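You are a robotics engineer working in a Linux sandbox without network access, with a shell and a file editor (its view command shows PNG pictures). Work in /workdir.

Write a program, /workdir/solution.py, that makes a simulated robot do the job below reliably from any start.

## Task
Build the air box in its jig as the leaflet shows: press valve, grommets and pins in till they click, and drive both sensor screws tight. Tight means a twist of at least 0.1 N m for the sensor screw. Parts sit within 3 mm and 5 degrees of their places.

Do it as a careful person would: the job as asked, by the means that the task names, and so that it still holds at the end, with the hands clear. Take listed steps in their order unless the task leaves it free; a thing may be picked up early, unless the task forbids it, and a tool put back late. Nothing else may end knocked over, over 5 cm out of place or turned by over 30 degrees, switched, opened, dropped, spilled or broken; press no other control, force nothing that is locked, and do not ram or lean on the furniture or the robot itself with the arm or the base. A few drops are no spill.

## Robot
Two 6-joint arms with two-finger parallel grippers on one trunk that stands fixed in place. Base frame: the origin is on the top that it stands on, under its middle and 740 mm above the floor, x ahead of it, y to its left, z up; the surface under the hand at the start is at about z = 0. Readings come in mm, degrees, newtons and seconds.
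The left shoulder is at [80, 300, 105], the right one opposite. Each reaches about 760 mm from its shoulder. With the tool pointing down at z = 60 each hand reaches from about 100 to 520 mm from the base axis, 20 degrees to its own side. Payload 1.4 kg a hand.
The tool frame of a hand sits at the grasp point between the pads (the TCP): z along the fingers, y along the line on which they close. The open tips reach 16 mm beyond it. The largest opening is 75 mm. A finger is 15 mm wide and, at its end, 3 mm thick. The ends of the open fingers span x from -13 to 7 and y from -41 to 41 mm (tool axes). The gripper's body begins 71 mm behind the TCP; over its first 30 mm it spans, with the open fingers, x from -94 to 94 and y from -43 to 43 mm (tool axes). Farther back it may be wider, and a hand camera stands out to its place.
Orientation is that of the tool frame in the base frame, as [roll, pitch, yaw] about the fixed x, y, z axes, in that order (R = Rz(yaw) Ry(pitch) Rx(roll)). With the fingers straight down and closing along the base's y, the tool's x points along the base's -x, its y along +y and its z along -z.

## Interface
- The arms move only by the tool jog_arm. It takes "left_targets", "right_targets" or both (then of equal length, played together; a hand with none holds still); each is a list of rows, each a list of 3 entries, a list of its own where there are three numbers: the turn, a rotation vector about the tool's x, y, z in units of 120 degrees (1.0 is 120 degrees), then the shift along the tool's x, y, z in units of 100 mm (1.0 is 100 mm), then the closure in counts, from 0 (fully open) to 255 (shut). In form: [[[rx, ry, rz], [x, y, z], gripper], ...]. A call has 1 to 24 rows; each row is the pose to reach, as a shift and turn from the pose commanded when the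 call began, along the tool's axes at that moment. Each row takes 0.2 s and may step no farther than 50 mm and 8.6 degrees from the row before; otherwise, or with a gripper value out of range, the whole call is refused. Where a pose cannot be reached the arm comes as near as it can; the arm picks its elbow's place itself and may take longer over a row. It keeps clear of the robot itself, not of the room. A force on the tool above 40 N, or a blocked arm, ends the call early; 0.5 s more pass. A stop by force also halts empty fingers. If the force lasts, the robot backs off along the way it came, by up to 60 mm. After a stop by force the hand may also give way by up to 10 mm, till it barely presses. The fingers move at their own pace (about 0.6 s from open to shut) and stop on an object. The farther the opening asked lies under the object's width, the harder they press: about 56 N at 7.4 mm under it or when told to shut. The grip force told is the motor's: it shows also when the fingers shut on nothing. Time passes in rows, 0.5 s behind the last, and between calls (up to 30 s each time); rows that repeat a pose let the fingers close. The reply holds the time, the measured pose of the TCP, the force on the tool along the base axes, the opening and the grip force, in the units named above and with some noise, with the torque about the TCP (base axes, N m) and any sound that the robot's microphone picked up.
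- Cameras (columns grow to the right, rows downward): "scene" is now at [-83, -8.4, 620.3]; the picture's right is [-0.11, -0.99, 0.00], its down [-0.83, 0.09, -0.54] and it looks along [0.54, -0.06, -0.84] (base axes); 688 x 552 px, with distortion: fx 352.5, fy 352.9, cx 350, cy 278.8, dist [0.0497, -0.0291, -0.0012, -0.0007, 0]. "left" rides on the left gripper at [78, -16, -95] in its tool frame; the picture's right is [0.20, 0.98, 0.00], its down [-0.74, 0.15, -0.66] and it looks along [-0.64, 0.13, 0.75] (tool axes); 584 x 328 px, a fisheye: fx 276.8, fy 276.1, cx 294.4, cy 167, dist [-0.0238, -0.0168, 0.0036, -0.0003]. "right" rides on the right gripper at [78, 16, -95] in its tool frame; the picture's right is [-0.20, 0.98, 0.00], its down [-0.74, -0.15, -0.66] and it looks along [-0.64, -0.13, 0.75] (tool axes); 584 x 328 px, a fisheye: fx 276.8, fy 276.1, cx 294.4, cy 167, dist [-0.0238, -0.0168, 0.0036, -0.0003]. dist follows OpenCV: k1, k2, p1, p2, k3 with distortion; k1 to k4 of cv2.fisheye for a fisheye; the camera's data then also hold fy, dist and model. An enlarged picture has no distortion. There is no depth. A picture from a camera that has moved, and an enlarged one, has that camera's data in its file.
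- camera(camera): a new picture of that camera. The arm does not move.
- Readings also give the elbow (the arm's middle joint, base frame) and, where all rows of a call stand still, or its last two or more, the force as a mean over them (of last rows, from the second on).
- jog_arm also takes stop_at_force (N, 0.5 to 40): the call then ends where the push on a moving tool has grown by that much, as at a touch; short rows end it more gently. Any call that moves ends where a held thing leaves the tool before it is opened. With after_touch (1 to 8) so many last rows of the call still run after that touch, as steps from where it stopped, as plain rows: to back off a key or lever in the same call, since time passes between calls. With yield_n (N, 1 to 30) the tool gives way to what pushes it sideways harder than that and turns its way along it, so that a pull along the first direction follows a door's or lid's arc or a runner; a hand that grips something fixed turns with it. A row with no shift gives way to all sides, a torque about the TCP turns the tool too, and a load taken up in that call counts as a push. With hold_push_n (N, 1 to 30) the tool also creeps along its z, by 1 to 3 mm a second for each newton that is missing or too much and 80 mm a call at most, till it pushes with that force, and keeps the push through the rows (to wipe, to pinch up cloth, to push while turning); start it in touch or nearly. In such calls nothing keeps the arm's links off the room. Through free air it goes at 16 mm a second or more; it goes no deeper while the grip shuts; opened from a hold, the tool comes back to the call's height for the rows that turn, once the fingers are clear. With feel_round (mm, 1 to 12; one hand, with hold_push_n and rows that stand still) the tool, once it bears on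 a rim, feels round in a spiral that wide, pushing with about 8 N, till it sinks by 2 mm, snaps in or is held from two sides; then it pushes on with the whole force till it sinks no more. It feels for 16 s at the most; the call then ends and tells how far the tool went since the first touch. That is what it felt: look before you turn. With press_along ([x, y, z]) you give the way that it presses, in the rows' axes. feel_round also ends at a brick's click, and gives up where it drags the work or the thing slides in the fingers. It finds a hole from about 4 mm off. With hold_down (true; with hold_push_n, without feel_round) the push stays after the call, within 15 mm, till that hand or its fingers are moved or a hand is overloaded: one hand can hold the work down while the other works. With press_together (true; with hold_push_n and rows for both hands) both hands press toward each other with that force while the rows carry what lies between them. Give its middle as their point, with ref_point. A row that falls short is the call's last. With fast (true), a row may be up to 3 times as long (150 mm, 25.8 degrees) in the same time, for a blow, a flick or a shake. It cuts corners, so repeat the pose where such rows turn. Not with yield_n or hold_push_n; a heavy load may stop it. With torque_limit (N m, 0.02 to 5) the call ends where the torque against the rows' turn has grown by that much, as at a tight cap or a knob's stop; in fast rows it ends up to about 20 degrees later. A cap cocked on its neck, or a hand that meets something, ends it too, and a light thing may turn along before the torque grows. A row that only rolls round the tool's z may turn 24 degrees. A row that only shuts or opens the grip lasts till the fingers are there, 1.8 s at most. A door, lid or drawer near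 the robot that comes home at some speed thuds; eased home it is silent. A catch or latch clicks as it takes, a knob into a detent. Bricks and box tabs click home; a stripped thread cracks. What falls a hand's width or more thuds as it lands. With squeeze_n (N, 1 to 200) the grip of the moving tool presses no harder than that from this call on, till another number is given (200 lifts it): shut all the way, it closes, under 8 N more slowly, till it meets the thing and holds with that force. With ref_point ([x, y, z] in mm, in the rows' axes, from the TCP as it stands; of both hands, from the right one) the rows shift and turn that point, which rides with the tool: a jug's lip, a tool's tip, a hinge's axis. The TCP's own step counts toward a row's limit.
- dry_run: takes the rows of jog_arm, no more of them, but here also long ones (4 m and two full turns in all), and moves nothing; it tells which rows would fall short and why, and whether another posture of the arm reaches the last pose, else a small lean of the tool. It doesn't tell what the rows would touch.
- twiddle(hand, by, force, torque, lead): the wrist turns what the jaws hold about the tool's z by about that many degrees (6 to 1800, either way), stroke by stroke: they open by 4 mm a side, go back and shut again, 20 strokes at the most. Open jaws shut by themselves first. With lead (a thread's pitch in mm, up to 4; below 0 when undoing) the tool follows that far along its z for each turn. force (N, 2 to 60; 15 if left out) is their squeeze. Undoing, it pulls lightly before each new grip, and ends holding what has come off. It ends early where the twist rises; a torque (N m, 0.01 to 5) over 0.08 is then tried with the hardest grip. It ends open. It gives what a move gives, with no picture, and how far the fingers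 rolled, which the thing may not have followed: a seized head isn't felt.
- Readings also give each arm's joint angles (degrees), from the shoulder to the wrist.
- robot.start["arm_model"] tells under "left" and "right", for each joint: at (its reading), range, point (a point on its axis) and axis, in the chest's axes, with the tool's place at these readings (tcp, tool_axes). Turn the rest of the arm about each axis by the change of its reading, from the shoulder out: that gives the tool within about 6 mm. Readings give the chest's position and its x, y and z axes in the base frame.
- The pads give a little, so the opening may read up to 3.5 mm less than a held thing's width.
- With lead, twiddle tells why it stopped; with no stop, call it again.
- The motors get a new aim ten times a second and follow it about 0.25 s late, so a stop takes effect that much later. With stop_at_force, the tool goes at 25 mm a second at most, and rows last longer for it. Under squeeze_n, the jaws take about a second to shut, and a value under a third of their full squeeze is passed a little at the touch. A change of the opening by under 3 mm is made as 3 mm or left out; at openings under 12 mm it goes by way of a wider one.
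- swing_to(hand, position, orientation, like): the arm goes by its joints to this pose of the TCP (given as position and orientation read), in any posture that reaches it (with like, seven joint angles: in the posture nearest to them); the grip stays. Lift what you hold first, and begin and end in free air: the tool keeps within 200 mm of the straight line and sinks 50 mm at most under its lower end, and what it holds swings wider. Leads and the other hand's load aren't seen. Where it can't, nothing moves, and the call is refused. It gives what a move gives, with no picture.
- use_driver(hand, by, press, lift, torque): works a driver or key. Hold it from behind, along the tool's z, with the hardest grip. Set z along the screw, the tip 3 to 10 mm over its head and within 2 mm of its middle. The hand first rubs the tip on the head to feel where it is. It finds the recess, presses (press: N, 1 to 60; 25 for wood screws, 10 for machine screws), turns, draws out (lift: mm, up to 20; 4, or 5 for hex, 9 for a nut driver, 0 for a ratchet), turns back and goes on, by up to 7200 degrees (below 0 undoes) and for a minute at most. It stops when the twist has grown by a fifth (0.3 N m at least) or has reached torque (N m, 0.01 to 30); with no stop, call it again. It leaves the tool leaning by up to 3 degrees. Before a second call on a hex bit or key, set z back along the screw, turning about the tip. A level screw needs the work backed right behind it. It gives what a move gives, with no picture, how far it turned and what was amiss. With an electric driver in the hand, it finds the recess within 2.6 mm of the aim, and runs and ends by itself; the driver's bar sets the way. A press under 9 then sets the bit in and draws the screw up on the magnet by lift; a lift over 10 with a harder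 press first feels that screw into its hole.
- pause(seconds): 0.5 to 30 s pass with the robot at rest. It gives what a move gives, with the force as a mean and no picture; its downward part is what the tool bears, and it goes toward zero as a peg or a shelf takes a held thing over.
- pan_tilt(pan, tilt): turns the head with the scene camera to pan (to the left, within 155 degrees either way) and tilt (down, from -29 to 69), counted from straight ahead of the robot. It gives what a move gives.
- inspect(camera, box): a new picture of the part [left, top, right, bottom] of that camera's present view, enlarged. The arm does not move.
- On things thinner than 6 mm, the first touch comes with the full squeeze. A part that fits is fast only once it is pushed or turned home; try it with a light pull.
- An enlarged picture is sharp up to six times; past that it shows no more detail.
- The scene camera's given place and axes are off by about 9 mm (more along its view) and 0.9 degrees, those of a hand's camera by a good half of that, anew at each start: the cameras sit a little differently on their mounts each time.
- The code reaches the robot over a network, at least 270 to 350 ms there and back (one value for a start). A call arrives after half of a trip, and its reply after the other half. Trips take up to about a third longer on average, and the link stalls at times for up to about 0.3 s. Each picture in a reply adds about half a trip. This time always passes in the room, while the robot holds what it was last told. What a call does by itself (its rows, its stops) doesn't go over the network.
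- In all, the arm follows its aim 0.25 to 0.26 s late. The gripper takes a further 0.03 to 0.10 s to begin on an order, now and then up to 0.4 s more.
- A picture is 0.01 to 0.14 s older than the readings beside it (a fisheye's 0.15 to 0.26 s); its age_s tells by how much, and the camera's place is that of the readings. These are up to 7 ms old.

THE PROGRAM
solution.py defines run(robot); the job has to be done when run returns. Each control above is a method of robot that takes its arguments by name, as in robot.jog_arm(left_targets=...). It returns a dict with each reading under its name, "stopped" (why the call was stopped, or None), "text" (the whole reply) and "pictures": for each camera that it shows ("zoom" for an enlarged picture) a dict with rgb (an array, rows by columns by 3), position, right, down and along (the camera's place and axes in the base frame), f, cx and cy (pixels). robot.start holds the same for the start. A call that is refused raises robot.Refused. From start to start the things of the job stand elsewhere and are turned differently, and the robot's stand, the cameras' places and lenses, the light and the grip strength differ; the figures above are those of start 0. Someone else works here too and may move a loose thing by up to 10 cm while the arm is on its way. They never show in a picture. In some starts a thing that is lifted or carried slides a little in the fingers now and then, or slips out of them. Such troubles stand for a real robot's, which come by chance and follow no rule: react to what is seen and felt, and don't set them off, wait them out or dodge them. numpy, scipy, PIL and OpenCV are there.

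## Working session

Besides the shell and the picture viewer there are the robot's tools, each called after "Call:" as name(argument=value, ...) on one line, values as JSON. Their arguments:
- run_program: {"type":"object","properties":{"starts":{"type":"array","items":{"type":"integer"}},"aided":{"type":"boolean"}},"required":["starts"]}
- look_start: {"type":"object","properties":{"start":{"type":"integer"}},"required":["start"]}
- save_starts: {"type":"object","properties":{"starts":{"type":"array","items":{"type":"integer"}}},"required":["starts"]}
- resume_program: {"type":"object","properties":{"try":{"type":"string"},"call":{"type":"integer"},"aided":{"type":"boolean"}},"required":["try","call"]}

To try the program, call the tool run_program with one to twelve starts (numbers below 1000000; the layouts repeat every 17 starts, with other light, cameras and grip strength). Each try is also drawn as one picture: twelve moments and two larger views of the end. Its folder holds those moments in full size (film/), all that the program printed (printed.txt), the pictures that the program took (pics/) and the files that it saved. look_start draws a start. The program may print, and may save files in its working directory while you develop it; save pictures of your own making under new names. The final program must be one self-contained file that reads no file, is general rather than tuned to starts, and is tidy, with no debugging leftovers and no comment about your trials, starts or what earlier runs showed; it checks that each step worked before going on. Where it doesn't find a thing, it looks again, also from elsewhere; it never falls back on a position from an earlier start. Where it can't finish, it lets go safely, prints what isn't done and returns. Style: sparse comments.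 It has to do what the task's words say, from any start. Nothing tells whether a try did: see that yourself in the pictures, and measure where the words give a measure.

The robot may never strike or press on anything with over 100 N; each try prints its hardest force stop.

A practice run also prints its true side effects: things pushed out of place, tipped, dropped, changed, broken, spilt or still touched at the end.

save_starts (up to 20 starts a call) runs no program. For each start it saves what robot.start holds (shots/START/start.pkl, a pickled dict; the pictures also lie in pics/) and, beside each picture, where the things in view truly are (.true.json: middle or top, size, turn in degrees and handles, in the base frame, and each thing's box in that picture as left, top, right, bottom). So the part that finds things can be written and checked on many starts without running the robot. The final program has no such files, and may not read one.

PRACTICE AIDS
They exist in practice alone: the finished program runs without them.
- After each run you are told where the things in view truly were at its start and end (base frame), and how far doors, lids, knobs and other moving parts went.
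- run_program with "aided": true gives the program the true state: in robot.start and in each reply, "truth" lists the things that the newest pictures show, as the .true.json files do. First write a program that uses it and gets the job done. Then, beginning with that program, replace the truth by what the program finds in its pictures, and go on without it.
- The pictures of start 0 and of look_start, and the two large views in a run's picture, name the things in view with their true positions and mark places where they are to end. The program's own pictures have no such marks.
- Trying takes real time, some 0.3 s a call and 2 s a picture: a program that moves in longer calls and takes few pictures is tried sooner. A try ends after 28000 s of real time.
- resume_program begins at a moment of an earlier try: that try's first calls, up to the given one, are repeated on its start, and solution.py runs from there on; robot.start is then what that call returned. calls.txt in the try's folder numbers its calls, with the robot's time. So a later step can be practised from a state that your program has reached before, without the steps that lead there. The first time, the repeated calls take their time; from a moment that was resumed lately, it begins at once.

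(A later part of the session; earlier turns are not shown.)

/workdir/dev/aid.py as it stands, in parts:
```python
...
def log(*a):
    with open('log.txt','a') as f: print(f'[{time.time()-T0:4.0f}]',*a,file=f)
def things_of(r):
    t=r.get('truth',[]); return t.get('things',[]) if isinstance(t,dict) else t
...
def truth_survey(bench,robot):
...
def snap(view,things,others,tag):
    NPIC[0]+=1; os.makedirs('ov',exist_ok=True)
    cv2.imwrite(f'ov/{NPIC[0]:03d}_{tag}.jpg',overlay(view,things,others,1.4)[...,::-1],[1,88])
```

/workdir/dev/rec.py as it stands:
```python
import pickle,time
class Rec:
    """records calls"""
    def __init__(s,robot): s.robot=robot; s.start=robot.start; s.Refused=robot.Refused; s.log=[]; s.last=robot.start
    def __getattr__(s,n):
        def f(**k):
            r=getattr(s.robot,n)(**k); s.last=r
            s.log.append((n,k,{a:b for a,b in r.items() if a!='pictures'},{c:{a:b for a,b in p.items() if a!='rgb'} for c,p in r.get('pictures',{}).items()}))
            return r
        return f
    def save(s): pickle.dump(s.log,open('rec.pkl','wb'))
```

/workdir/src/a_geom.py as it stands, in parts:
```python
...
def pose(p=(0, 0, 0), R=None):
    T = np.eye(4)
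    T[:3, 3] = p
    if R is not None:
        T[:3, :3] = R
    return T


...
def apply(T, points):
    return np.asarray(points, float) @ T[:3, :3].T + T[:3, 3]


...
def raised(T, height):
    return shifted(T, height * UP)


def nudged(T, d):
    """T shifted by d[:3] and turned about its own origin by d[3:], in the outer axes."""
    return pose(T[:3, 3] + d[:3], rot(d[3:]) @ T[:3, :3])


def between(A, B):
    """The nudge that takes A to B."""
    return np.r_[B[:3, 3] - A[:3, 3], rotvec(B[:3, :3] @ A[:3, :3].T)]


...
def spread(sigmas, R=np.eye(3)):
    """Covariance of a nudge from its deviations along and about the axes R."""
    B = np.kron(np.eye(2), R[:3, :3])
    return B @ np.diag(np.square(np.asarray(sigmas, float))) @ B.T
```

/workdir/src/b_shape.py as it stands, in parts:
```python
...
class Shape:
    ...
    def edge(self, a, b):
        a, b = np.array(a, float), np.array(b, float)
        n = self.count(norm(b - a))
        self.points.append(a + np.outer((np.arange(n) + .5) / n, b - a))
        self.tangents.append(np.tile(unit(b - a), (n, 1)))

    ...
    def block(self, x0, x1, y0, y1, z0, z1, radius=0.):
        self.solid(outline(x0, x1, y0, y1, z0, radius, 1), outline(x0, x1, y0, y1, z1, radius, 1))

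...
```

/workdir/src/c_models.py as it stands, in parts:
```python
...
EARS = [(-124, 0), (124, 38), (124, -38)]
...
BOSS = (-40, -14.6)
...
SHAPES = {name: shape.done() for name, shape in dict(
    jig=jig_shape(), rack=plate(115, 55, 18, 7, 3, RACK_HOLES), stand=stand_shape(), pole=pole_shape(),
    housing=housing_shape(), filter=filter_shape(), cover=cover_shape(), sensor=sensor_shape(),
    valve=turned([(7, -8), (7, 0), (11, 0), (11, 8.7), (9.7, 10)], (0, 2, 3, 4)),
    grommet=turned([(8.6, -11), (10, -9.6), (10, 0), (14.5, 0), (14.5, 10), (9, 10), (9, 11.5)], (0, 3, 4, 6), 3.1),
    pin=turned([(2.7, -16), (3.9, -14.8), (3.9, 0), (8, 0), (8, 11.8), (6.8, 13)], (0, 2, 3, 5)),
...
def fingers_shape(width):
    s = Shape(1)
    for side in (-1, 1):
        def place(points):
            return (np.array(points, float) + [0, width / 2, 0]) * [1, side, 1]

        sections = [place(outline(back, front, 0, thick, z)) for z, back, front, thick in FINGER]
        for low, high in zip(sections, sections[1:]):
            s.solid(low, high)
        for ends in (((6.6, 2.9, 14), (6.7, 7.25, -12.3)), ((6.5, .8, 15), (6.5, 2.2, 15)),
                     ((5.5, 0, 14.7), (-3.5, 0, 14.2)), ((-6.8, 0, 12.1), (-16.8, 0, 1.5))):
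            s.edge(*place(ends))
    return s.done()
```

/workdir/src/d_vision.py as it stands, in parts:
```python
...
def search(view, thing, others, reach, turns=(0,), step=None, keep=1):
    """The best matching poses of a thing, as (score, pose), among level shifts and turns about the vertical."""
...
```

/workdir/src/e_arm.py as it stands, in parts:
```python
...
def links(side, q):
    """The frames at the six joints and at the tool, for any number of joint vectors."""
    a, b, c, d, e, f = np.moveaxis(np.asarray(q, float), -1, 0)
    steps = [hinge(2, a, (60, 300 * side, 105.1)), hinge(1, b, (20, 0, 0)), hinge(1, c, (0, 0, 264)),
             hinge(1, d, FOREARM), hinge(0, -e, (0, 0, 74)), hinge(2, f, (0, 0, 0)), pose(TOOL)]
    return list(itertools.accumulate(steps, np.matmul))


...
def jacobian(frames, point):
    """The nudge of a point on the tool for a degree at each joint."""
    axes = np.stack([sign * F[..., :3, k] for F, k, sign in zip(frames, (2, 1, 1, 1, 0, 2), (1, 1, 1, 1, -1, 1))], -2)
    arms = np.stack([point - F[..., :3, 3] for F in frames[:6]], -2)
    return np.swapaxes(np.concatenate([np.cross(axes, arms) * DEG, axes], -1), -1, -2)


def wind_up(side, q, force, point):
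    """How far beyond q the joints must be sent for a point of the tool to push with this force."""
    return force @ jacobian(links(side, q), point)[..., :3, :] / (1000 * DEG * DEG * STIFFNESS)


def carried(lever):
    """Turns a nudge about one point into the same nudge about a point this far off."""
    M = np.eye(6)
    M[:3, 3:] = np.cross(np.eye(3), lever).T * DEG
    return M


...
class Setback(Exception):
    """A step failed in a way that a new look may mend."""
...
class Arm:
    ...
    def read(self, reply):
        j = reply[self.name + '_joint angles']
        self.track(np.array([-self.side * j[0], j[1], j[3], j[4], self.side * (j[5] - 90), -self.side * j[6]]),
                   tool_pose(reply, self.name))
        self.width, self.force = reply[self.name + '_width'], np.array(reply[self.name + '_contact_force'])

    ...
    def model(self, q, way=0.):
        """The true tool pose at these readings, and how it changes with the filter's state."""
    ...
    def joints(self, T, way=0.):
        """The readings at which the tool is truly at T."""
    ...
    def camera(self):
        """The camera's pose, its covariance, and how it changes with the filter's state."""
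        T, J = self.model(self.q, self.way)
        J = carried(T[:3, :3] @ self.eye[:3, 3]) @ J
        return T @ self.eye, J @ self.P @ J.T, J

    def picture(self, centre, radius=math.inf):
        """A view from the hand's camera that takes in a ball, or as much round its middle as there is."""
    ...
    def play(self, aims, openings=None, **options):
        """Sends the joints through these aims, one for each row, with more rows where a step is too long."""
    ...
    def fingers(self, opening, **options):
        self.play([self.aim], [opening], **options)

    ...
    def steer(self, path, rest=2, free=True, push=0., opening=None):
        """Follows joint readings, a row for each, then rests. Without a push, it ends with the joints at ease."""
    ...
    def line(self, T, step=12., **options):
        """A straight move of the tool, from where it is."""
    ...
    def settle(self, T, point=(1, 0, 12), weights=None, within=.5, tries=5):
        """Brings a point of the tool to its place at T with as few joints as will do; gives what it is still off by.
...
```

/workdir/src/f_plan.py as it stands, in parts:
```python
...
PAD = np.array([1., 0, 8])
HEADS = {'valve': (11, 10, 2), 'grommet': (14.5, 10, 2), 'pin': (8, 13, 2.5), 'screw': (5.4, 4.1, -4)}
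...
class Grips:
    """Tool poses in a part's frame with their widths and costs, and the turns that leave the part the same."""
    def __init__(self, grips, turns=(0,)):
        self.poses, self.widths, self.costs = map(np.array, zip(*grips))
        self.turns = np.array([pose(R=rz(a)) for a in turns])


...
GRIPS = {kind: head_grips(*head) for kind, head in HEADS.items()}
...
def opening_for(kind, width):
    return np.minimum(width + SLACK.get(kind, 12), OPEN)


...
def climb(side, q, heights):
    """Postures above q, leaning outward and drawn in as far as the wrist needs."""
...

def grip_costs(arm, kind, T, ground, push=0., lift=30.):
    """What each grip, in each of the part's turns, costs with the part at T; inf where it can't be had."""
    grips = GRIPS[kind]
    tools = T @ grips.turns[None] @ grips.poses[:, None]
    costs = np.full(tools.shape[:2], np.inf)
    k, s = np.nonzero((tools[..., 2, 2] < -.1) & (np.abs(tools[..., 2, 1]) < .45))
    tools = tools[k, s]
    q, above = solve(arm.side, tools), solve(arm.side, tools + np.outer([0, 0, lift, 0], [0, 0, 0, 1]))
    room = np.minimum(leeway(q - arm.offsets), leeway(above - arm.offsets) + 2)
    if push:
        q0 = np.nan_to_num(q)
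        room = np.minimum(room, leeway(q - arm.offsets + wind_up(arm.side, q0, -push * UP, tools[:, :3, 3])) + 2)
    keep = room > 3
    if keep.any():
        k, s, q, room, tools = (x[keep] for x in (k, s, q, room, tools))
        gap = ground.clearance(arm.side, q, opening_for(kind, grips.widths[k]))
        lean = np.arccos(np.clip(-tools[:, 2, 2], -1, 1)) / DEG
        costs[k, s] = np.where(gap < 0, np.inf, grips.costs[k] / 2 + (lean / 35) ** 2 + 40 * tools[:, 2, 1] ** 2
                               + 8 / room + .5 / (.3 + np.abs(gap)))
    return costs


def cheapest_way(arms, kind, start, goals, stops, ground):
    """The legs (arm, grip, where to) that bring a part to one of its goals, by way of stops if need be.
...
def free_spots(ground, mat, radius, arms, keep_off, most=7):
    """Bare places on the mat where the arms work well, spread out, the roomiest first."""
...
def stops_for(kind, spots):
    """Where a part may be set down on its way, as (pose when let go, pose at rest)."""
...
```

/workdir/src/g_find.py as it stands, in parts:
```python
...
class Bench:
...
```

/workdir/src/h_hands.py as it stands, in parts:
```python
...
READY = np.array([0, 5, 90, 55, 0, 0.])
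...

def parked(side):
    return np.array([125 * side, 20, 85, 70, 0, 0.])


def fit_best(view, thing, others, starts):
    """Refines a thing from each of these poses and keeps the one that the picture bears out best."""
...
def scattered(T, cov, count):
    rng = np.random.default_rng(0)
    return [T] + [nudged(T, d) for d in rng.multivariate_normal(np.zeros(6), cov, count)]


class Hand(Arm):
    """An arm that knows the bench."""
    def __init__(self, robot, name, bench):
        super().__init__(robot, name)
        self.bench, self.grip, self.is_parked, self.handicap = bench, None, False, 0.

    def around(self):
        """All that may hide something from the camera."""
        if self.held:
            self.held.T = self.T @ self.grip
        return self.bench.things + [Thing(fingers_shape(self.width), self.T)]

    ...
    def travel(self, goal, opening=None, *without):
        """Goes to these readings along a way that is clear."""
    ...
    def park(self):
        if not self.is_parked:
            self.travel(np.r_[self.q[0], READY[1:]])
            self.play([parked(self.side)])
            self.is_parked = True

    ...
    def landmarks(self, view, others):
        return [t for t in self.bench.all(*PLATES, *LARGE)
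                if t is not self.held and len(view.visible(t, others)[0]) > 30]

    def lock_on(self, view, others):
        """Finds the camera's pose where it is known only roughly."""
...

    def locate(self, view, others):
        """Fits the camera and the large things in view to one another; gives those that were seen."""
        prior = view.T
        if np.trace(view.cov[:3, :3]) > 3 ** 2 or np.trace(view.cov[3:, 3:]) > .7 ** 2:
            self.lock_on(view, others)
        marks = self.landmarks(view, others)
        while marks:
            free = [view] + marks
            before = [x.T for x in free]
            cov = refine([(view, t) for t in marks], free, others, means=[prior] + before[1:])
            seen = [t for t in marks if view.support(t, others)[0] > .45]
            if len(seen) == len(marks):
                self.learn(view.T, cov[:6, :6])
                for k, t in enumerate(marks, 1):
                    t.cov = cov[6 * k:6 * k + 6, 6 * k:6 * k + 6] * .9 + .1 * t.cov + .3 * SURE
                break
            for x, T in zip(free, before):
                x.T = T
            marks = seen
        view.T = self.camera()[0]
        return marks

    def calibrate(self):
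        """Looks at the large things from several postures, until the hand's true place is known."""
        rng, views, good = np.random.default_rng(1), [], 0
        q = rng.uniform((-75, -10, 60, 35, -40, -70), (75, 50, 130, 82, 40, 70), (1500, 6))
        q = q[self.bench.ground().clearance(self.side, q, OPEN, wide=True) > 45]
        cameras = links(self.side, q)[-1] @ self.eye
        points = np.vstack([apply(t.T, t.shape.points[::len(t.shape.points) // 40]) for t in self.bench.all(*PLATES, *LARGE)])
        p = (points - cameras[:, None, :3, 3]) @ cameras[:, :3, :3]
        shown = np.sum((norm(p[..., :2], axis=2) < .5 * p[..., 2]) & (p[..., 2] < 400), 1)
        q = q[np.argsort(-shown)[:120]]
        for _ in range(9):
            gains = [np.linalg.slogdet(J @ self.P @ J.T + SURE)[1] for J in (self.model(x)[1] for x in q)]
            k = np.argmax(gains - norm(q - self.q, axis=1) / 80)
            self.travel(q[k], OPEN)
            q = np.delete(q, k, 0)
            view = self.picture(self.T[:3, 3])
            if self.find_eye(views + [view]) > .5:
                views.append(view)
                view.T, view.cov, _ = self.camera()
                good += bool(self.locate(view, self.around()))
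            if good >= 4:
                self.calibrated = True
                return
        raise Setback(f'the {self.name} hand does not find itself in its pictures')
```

View /workdir/pics/m.png

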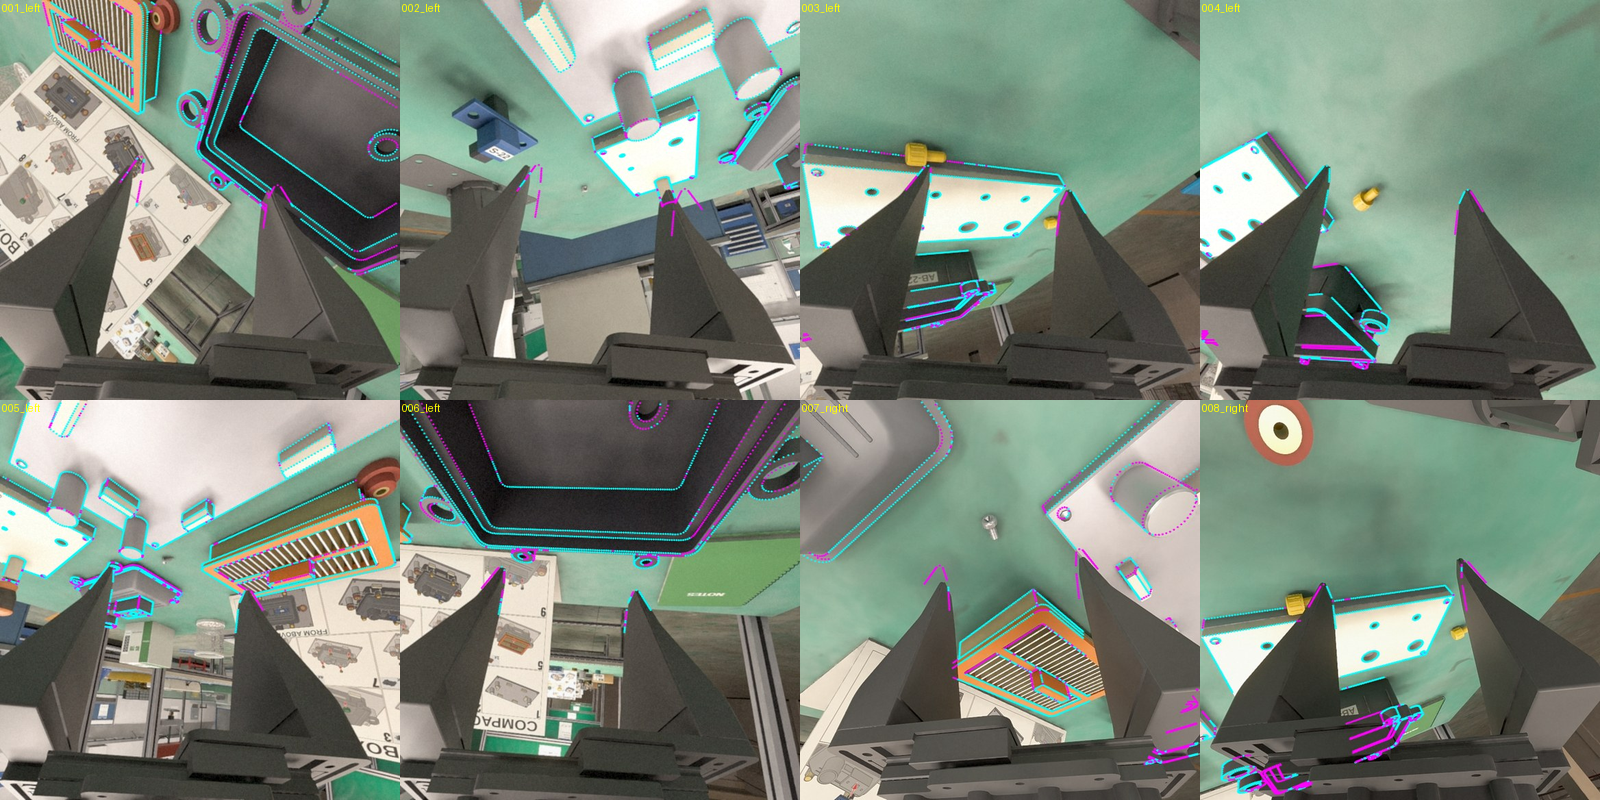

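```bash
cd /workdir; python - <<'E'
p='/workdir/src/c_models.py'; s=open(p).read()
s=s.replace("""            s.edge(*place(ends))
    return s.done()""","""            s.edge(*place(ends))
    s.block(-94, 14, -75, 75, -95, -60)
    return s.done()""")
open(p,'w').write(s)
p='/workdir/src/f_plan.py'; s=open(p).read()
s=s.replace('''def grip_costs(arm, kind, T, ground, push=0., lift=30.):
    """What each grip, in each of the part's turns, costs with the part at T; inf where it can't be had."""
    grips = GRIPS[kind]
''','''def grip_costs(arm, kind, T, ground, push=0., lift=30., grips=None):
    """What each grip, in each of the part's turns, costs with the part at T; inf where it can't be had."""
    grips = grips or GRIPS[kind]
''')
s=s.replace('''        self.turns = np.array([pose(R=rz(a)) for a in turns])
''','''        self.angles, self.turns = turns, np.array([pose(R=rz(a)) for a in turns])
''')
open(p,'w').write(s)
p='/workdir/src/h_hands.py'; s=open(p).read()
s+='''
    def look(self, *unsure):
        """A picture of what lies before the fingers, with the hand's place and its load's fitted to it."""
        view = self.picture(self.T[:3, 3])
        if self.held:
            self.see_grip(view)
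        self.locate(view, self.around(), unsure)
        return view

    def see_grip(self, view):
        part, others = self.held, self.around()
        if self.width < self.grip_width - 4.5:
            self.held = None
            raise Lost(part)
        lever = carried(part.T[:3, 3] - apply(self.T, PAD))
        for doubt, count in ((1, 0), (3, 14)):
            part.cov = lever @ spread(doubt * np.array([1.5, .4, 1.5, 1.5, 3, 1.5]), self.T) @ lever.T
            starts = scattered(self.T @ self.grip, part.cov, count + 4 * (part.kind in LARGE))
            support = fit_best(view, part, others, starts)
            if support > .6:
                break
        if support > .45:
            self.grip = inv(self.T) @ part.T
        return support

    def see_part(self, part, reach=10, turn=12):
        """Finds a loose part again near where it was."""
        view = self.look(part)
        others, large = self.around(), part.kind in LARGE
        part.cov = spread((3, 3, 1, .3, .3, 2) if large else (3, 3, .6, 1.5, 1.5, 8))
        before, turns = part.T, np.arange(-turn, turn + 1, 6) / (3 if large else 1)
        if fit_best(view, part, others, [T for _, T in search(view, part, others, reach, turns, keep=3)]) < .55:
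            part.T = before
            raise Lost(part)
        if large:
            self.locate(view, others)

    def tool_for(self, part, T, G, width, push=0., lift=30.):
        """The best tool pose for holding a part by the grip G with the part at T."""
        grips = Grips([(G, width, 0.)], GRIPS[part.kind].angles)
        costs = grip_costs(self, part.kind, T, self.bench.ground(part), push, lift, grips)[0]
        if not np.isfinite(costs.min()):
            raise Setback(f'no room for the hand at the {part.kind}')
        return T @ grips.turns[costs.argmin()] @ G

    def pick(self, part, k):
        G, width = GRIPS[part.kind].poses[k], GRIPS[part.kind].widths[k]
        tool = self.tool_for(part, part.T, G, width)
        self.travel(self.joints(raised(tool, 30)), opening_for(part.kind, width), part)
        self.see_part(part)
        tool = self.tool_for(part, part.T, G, width)
        self.line(raised(tool, 14))
        self.settle(raised(tool, 14), weights=np.diag([1, 1, .3, .3, .3, .3]), within=1.2, tries=2)
        self.line(tool, 7)
        self.settle(tool, weights=np.diag([1, 1, 1, .3, .3, .3]), within=1, tries=2)
        off = between(inv(G), inv(self.T) @ tool @ inv(G)) * (1, 0, 1, 0, 1, 0)
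        self.fingers(0)
        if not width - 4 < self.width < width + 3:
            self.let_go(30)
            raise Lost(part)
        self.held, self.grip, self.grip_width = part, nudged(inv(G), off), width
        self.line(raised(self.T, 28))
        self.look()

    def let_go(self, rise, gap=7.):
        part, self.held = self.held, None
        if part:
            part.T = self.T @ self.grip
        self.fingers(self.width + gap)
        self.steer([q - self.offsets for q in climb(self.side, self.q + self.offsets, np.linspace(0, rise, 5)[1:])[1:]])

    def set_down(self, T):
        part = self.held
        tool = self.tool_for(part, T, inv(self.grip), self.grip_width)
        self.travel(self.joints(raised(tool, 22)))
        self.look()
        tool = self.tool_for(part, T, inv(self.grip), self.grip_width)
        self.line(raised(tool, 5), 8)
        self.settle(raised(tool, 5), weights=np.diag([.3, .3, 1, .4, .4, .1]), within=1, tries=2)
        self.line(raised(tool, -1), 3)
        self.let_go(30)
        part.T = T

    def aim_at(self, host, seat, depth, push, lift):
        """Brings the held part just over the mouth of its seat; gives the tool's pose with the part home."""
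        part, large = self.held, self.held.kind in LARGE
        tool = self.tool_for(part, host.T @ seat, inv(self.grip), self.grip_width, push, lift)
        seat = inv(host.T) @ tool @ self.grip
        self.travel(self.joints(raised(tool, lift)))
        weights = np.diag([1, 1, .25, 1, 1, 1.3] if large else [1, 1, .25, .2, .2, .02 if part.kind in HEADS else .2])
        for attempt in range(4):
            self.look()
            tool = host.T @ seat @ inv(self.grip)
            q = self.joints(raised(tool, depth - 2))
            q[1] += 6 / jacobian(links(self.side, q), tool[:3, 3])[2, 1]
            above, tip = self.model(q)[0], apply(self.grip, (0, 0, part.shape.corners[:, 2].min()))
            if attempt and norm(weights @ between(self.T @ pose(tip), above @ pose(tip))) < .8:
                break
            if norm(between(self.T, above)[:3]) > 3:
                self.line(above, 8)
            self.settle(above, tip, weights)
        return tool

    def enter(self, tool, depth):
        """Lowers the held part from over the mouth of its seat; gives how far it still is from home."""
        sink = (tool[2, 3] + depth - 3 - self.T[2, 3]) / jacobian(links(self.side, self.q), tool[:3, 3])[2, 1]
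        self.steer([self.q + (0, sink * k / 3, 0, 0, 0, 0) for k in (1, 2, 3)], free=False)
        self.line(raised(tool, -1.5), 4, free=False)
        return self.T[2, 3] - tool[2, 3]

    def press(self, tool, point, forces):
        """Pushes a point of the tool straight down, harder and harder, until something clicks."""
        q, self.sounds = self.joints(tool), ''
        for force in forces:
            self.steer([q], rest=3, free=False, push=wind_up(self.side, q + self.offsets, -force * UP, point))
            if 'click' in self.sounds:
                break
        self.steer([self.q], rest=0, free=False)
        return 'click' in self.sounds
'''
s=s.replace('''    def locate(self, view, others):
        """Fits the camera and the large things in view to one another; gives those that were seen."""
        prior = view.T
        if np.trace(view.cov[:3, :3]) > 3 ** 2 or np.trace(view.cov[3:, 3:]) > .7 ** 2:
            self.lock_on(view, others)
        marks = self.landmarks(view, others)
''','''    def locate(self, view, others, unsure=()):
        """Fits the camera and the large things in view to one another; gives those that were seen."""
        view.T, view.cov, _ = self.camera()
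        prior = view.T
        if np.trace(view.cov[:3, :3]) > 3 ** 2 or np.trace(view.cov[3:, 3:]) > .7 ** 2:
            self.lock_on(view, others)
        marks = [t for t in self.landmarks(view, others) if t not in unsure]
''')
s=s.replace("                view.T, view.cov, _ = self.camera()\n                good","                good")
s=s.replace("self.bench, self.grip, self.is_parked, self.handicap = bench, None, False, 0.","self.bench, self.is_parked, self.handicap = bench, False, 0.\n        self.grip = self.grip_width = None")
s=s.replace('''def parked(side):''','''class Lost(Setback):
    """A part is not where it was thought to be."""

    def __init__(self, part):
        super().__init__(f'the {part.kind} is not where it was')
        self.part = part


def parked(side):''')
open(p,'w').write(s)
E
cat > src/i_job.py <<'E'


# ---------------------------------------------------------------- the job

class Job:
    def __init__(self, robot):
        self.bench = Bench(robot)
        self.hands = [Hand(robot, name, self.bench) for name in ('left', 'right')]

    def use(self, hand):
        """Clears the bench for this hand; tells whether it was ready for work."""
        for other in self.hands:
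            other.handicap = float(other is not hand)
            if other is not hand:
                other.park()
        if hand.calibrated:
            return True
        hand.calibrate()
        return False

    def stops(self, part, ground):
        spots = free_spots(ground, self.bench.mat, part.shape.radius, self.hands, self.bench.one('jig').T[:2, 3])
        return stops_for(part.kind, spots)

    def fetch(self, part, goals):
        """Takes a part up so that it can go to one of the goals; gives the hand and that goal's pose."""
        for _ in range(8):
            ground = self.bench.ground(part)
            way = cheapest_way(self.hands, part.kind, part.T, goals(ground), self.stops(part, ground), ground)
            if way is None:
                raise Setback(f'no way to bring the {part.kind} to its place')
            (hand, k, T), *later = way[1]
            if self.use(hand):
                hand.pick(part, k)
                if not later:
                    return hand, T
                hand.set_down(T)
                hand.see_part(part)
        raise Setback(f'the {part.kind} does not come to lie as needed')

    def clear_jig(self):
        jig = self.bench.one('jig')
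        for part in self.bench.all(*HEADS, 'sensor'):
            if np.all(np.abs(apply(inv(jig.T), part.middle)[:2]) < (160, 100)):
                hand, T = self.fetch(part, lambda ground: [
                    (release, 0, 30) for release, rest in self.stops(part, ground) if np.allclose(release, rest)])
                hand.set_down(T)
E
cat >> dev/aid.py <<'E'
def instrument(robot):
    def wrapm(cls,name,fmt):
        f=getattr(cls,name)
        def g(self,*a,**k):
            try: r=f(self,*a,**k)
            except Exception as e: log(' ',name,'raised',repr(e)); raise
            fmt(self,r,a,k); return r
        setattr(cls,name,g)
    loc=Hand.locate
    def locate(self,view,others,unsure=()):
        T=view.T; m=loc(self,view,others,unsure)
        log('    locate',self.name[0],'d',between(T,view.T),[(x.kind[:3],round(view.support(x,others)[0],2)) for x in m]); return m
    Hand.locate=locate
    def looked(s,v,a,k):
        s._v=v
        if not a: snap(v,[t for t in s.bench.things if t.kind in SHAPES]+s.around()[-1:],s.around(),s.name[0]+'_look')
    wrapm(Hand,'look',looked)
    sp=Hand.see_part
    def see_part(s,part,*a,**k):
        T=part.T
        try: sp(s,part,*a,**k)
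        finally:
            log('    see',part.kind,'d',between(T,part.T),'sup',s._v.support(part,s.around())); snap(s._v,[t for t in s.bench.things if t.kind in SHAPES]+s.around()[-1:],s.around(),s.name[0]+'_see')
    Hand.see_part=see_part
    sg=Hand.see_grip
    def see_grip(s,v):
        G=s.grip; r=sg(s,v); log('    grip d',between(G,s.grip),'sup',round(r,2),'w',s.width); return r
    Hand.see_grip=see_grip
    wrapm(Arm,'settle',lambda s,r,a,k: log('    settle',round(r,2)))
    pk=Hand.pick
    def pick(s,part,k):
        log('pick',s.name,part.kind,'k',k,'at',part.middle,'call',len(robot.log)); return pk(s,part,k)
    Hand.pick=pick
    wrapm(Hand,'set_down',lambda s,r,a,k: log('set_down',a[0][:3,3],'call',len(robot.log)))
    wrapm(Hand,'enter',lambda s,r,a,k: log('  enter left',round(r,2),'off',between(a[0],s.T),'snd',s.sounds,'call',len(robot.log)))
    call=Arm.call
    def c(s,control,**k):
        try: call(s,control,**k)
        finally:
            ex=[l for l in robot.last['text'].splitlines() if not l.startswith(('left_','right_','time_s','chest','head','truth'))]
            if ex: log('    TEXT',ex[:3])
    Arm.call=c
def tru(robot,name):
    return [(t['centre'],t['yaw'],t['tilt']) for t in things_of(robot.inspect(camera='scene',box=[0,0,688,552])) if t['name'].endswith(name)]
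def begin(robot):
    robot=Rec(robot); job=Job(robot); instrument(robot)
    for a in job.hands: a.play([READY,parked(a.side)]); a.is_parked=True
    truth_survey(job.bench,robot)
    return robot,job
E
cat > solution.py <<'E'
import sys; sys.path.insert(0,'/workdir/dev')
from aid import *
import traceback
def run(robot):
    robot,job=begin(robot); b=job.bench
    try:
        job.clear_jig()
        done=[]
        for kind,host,at,push,lift,depth in [('housing','jig',(0,0,12),0,28,16),('valve','housing',(*BOSS,12),30,20,8),('grommet','housing',(*EARS[0],55),30,23,11)]:
            host=b.one(host); part=[t for t in b.all(kind) if t not in done and t.T[2,2]>.9][0]; done.append(part)
            hand,T=job.fetch(part,lambda g:[(host.T@pose(at),push,lift)])
            tool=hand.aim_at(host,pose(at),depth,push,lift)
            hand.enter(tool,depth)
            if push:
                q=hand.joints(tool); p=apply(host.T,at)
                for f in (4,8,12,16,20,25,30):
                    hand.steer([q],rest=3,free=False,push=wind_up(hand.side,q+hand.offsets,-f*UP,p))
                    log('  F',f,between(tool,hand.T),hand.force)
                hand.steer([q],free=False); log('  ease',between(tool,hand.T),hand.force)
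            hand.let_go(35); part.T=host.T@pose(at)
            hand.see_part(part)
            log('placed',kind,between(host.T@pose(at),part.T),tru(robot,kind))
        for h in job.hands: h.park()
    except Exception as e: log(traceback.format_exc())
    robot.save()
E
```

```text
(no output)
```

Call:
run_program(starts=[17,27], aided=true)

```text
start 17: the program ran to its end; ended at 84 s after 32 calls; force stops 0; side effects: none; picture: runs/014_start17/film.png
truly, at the start (base frame, mm): compact housing middle [482.0, 195.0, 35.0], turned -90.0 degrees; panel filter middle [528.0, -109.0, 29.0], turned -89.0 degrees; compact cover middle [487.0, -422.0, 39.0], turned -98.0 degrees; plug-in sensor middle [190.0, -193.0, 24.0], turned -86.0 degrees; drain valve middle [319.0, -26.0, 21.0], turned -154.0 degrees; mount grommet middle [475.0, -13.0, 11.0], turned 75.0 degrees; mount grommet middle [89.0, 7.0, 11.0], turned -38.0 degrees; mount grommet middle [109.0, 159.0, 11.0], turned 82.0 degrees; locking pin middle [279.0, 29.0, 20.0], turned 41.0 degrees; locking pin middle [230.0, 165.0, 8.0], turned 93.0 degrees; locking pin middle [329.0, 382.0, 8.0], turned 110.0 degrees; locking pin middle [370.0, 110.0, 8.0], turned 27.0 degrees; sensor screw middle [460.0, -265.0, 4.0], turned 12.0 degrees; stubby screwdriver middle [296.0, -455.0, 66.0], turned -87.0 degrees; notebook middle [700.0, 400.0, 7.0], turned -81.0 degrees; leaflet middle [742.0, -65.0, 133.0], turned -93.0 degrees
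truly, at the end (base frame, mm): compact housing middle [482.0, 195.0, 35.0], turned -90.0 degrees; panel filter middle [528.0, -109.0, 29.0], turned -89.0 degrees; plug-in sensor middle [190.0, -193.0, 24.0], turned -86.0 degrees; drain valve middle [109.0, -68.0, 9.0], turned -138.0 degrees; mount grommet middle [475.0, -13.0, 11.0], turned 75.0 degrees; mount grommet middle [89.0, 7.0, 11.0], turned -38.0 degrees; mount grommet middle [109.0, 159.0, 11.0], turned 82.0 degrees; locking pin middle [279.0, 29.0, 20.0], turned 41.0 degrees; locking pin middle [230.0, 165.0, 8.0], turned 93.0 degrees; locking pin middle [329.0, 382.0, 8.0], turned 110.0 degrees; locking pin middle [370.0, 110.0, 8.0], turned 27.0 degrees

start 27: the program ran to its end; ended at 427 s after 197 calls; force stops 0; side effects: none; picture: runs/014_start27/film.png
truly, at the start (base frame, mm): compact housing middle [464.0, 220.0, 35.0], turned -92.0 degrees; panel filter middle [527.0, -58.0, 29.0], turned -180.0 degrees; compact cover middle [506.0, -460.0, 39.0], turned -165.0 degrees; plug-in sensor middle [299.0, -159.0, 36.0], turned 6.0 degrees; drain valve middle [288.0, -91.0, 21.0], turned 94.0 degrees; mount grommet middle [321.0, 409.0, 11.0], turned 59.0 degrees; mount grommet middle [379.0, -2.0, 23.0], turned -74.0 degrees; mount grommet middle [226.0, 58.0, 11.0], turned 172.0 degrees; locking pin middle [223.0, 344.0, 8.0], turned -147.0 degrees; locking pin middle [222.0, 220.0, 8.0], turned -18.0 degrees; locking pin middle [200.0, 257.0, 8.0], turned 96.0 degrees; locking pin middle [274.0, 334.0, 8.0], turned -16.0 degrees; sensor screw middle [111.0, -7.0, 4.0], turned 100.0 degrees; sensor screw middle [431.0, -288.0, 4.0], turned 133.0 degrees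; stubby screwdriver middle [296.0, -455.0, 66.0], turned -87.0 degrees; notebook middle [700.0, 400.0, 7.0], turned -81.0 degrees
truly, at the end (base frame, mm): compact housing middle [337.0, -101.0, 47.0], turned -90.0 degrees; panel filter middle [527.0, -58.0, 29.0], turned -180.0 degrees; compact cover middle [506.0, -460.0, 39.0], turned -165.0 degrees; plug-in sensor middle [134.0, -526.0, 24.0], turned 180.0 degrees; drain valve middle [321.0, -61.0, 26.0], turned 172.0 degrees; mount grommet middle [336.0, 25.0, 72.0], turned 8.0 degrees; mount grommet middle [179.0, -65.0, 11.0], turned -52.0 degrees; mount grommet middle [226.0, 58.0, 11.0], turned 172.0 degrees; locking pin middle [223.0, 344.0, 8.0], turned -147.0 degrees; locking pin middle [222.0, 220.0, 8.0], turned -18.0 degrees; locking pin middle [200.0, 257.0, 8.0], turned 96.0 degrees; locking pin middle [274.0, 334.0, 8.0], turned -16.0 degrees; sensor screw middle [111.0, -7.0, 4.0], turned 100.0 degrees; sensor screw middle [431.0, -288.0, 4.0], turned 133.0 degrees
```

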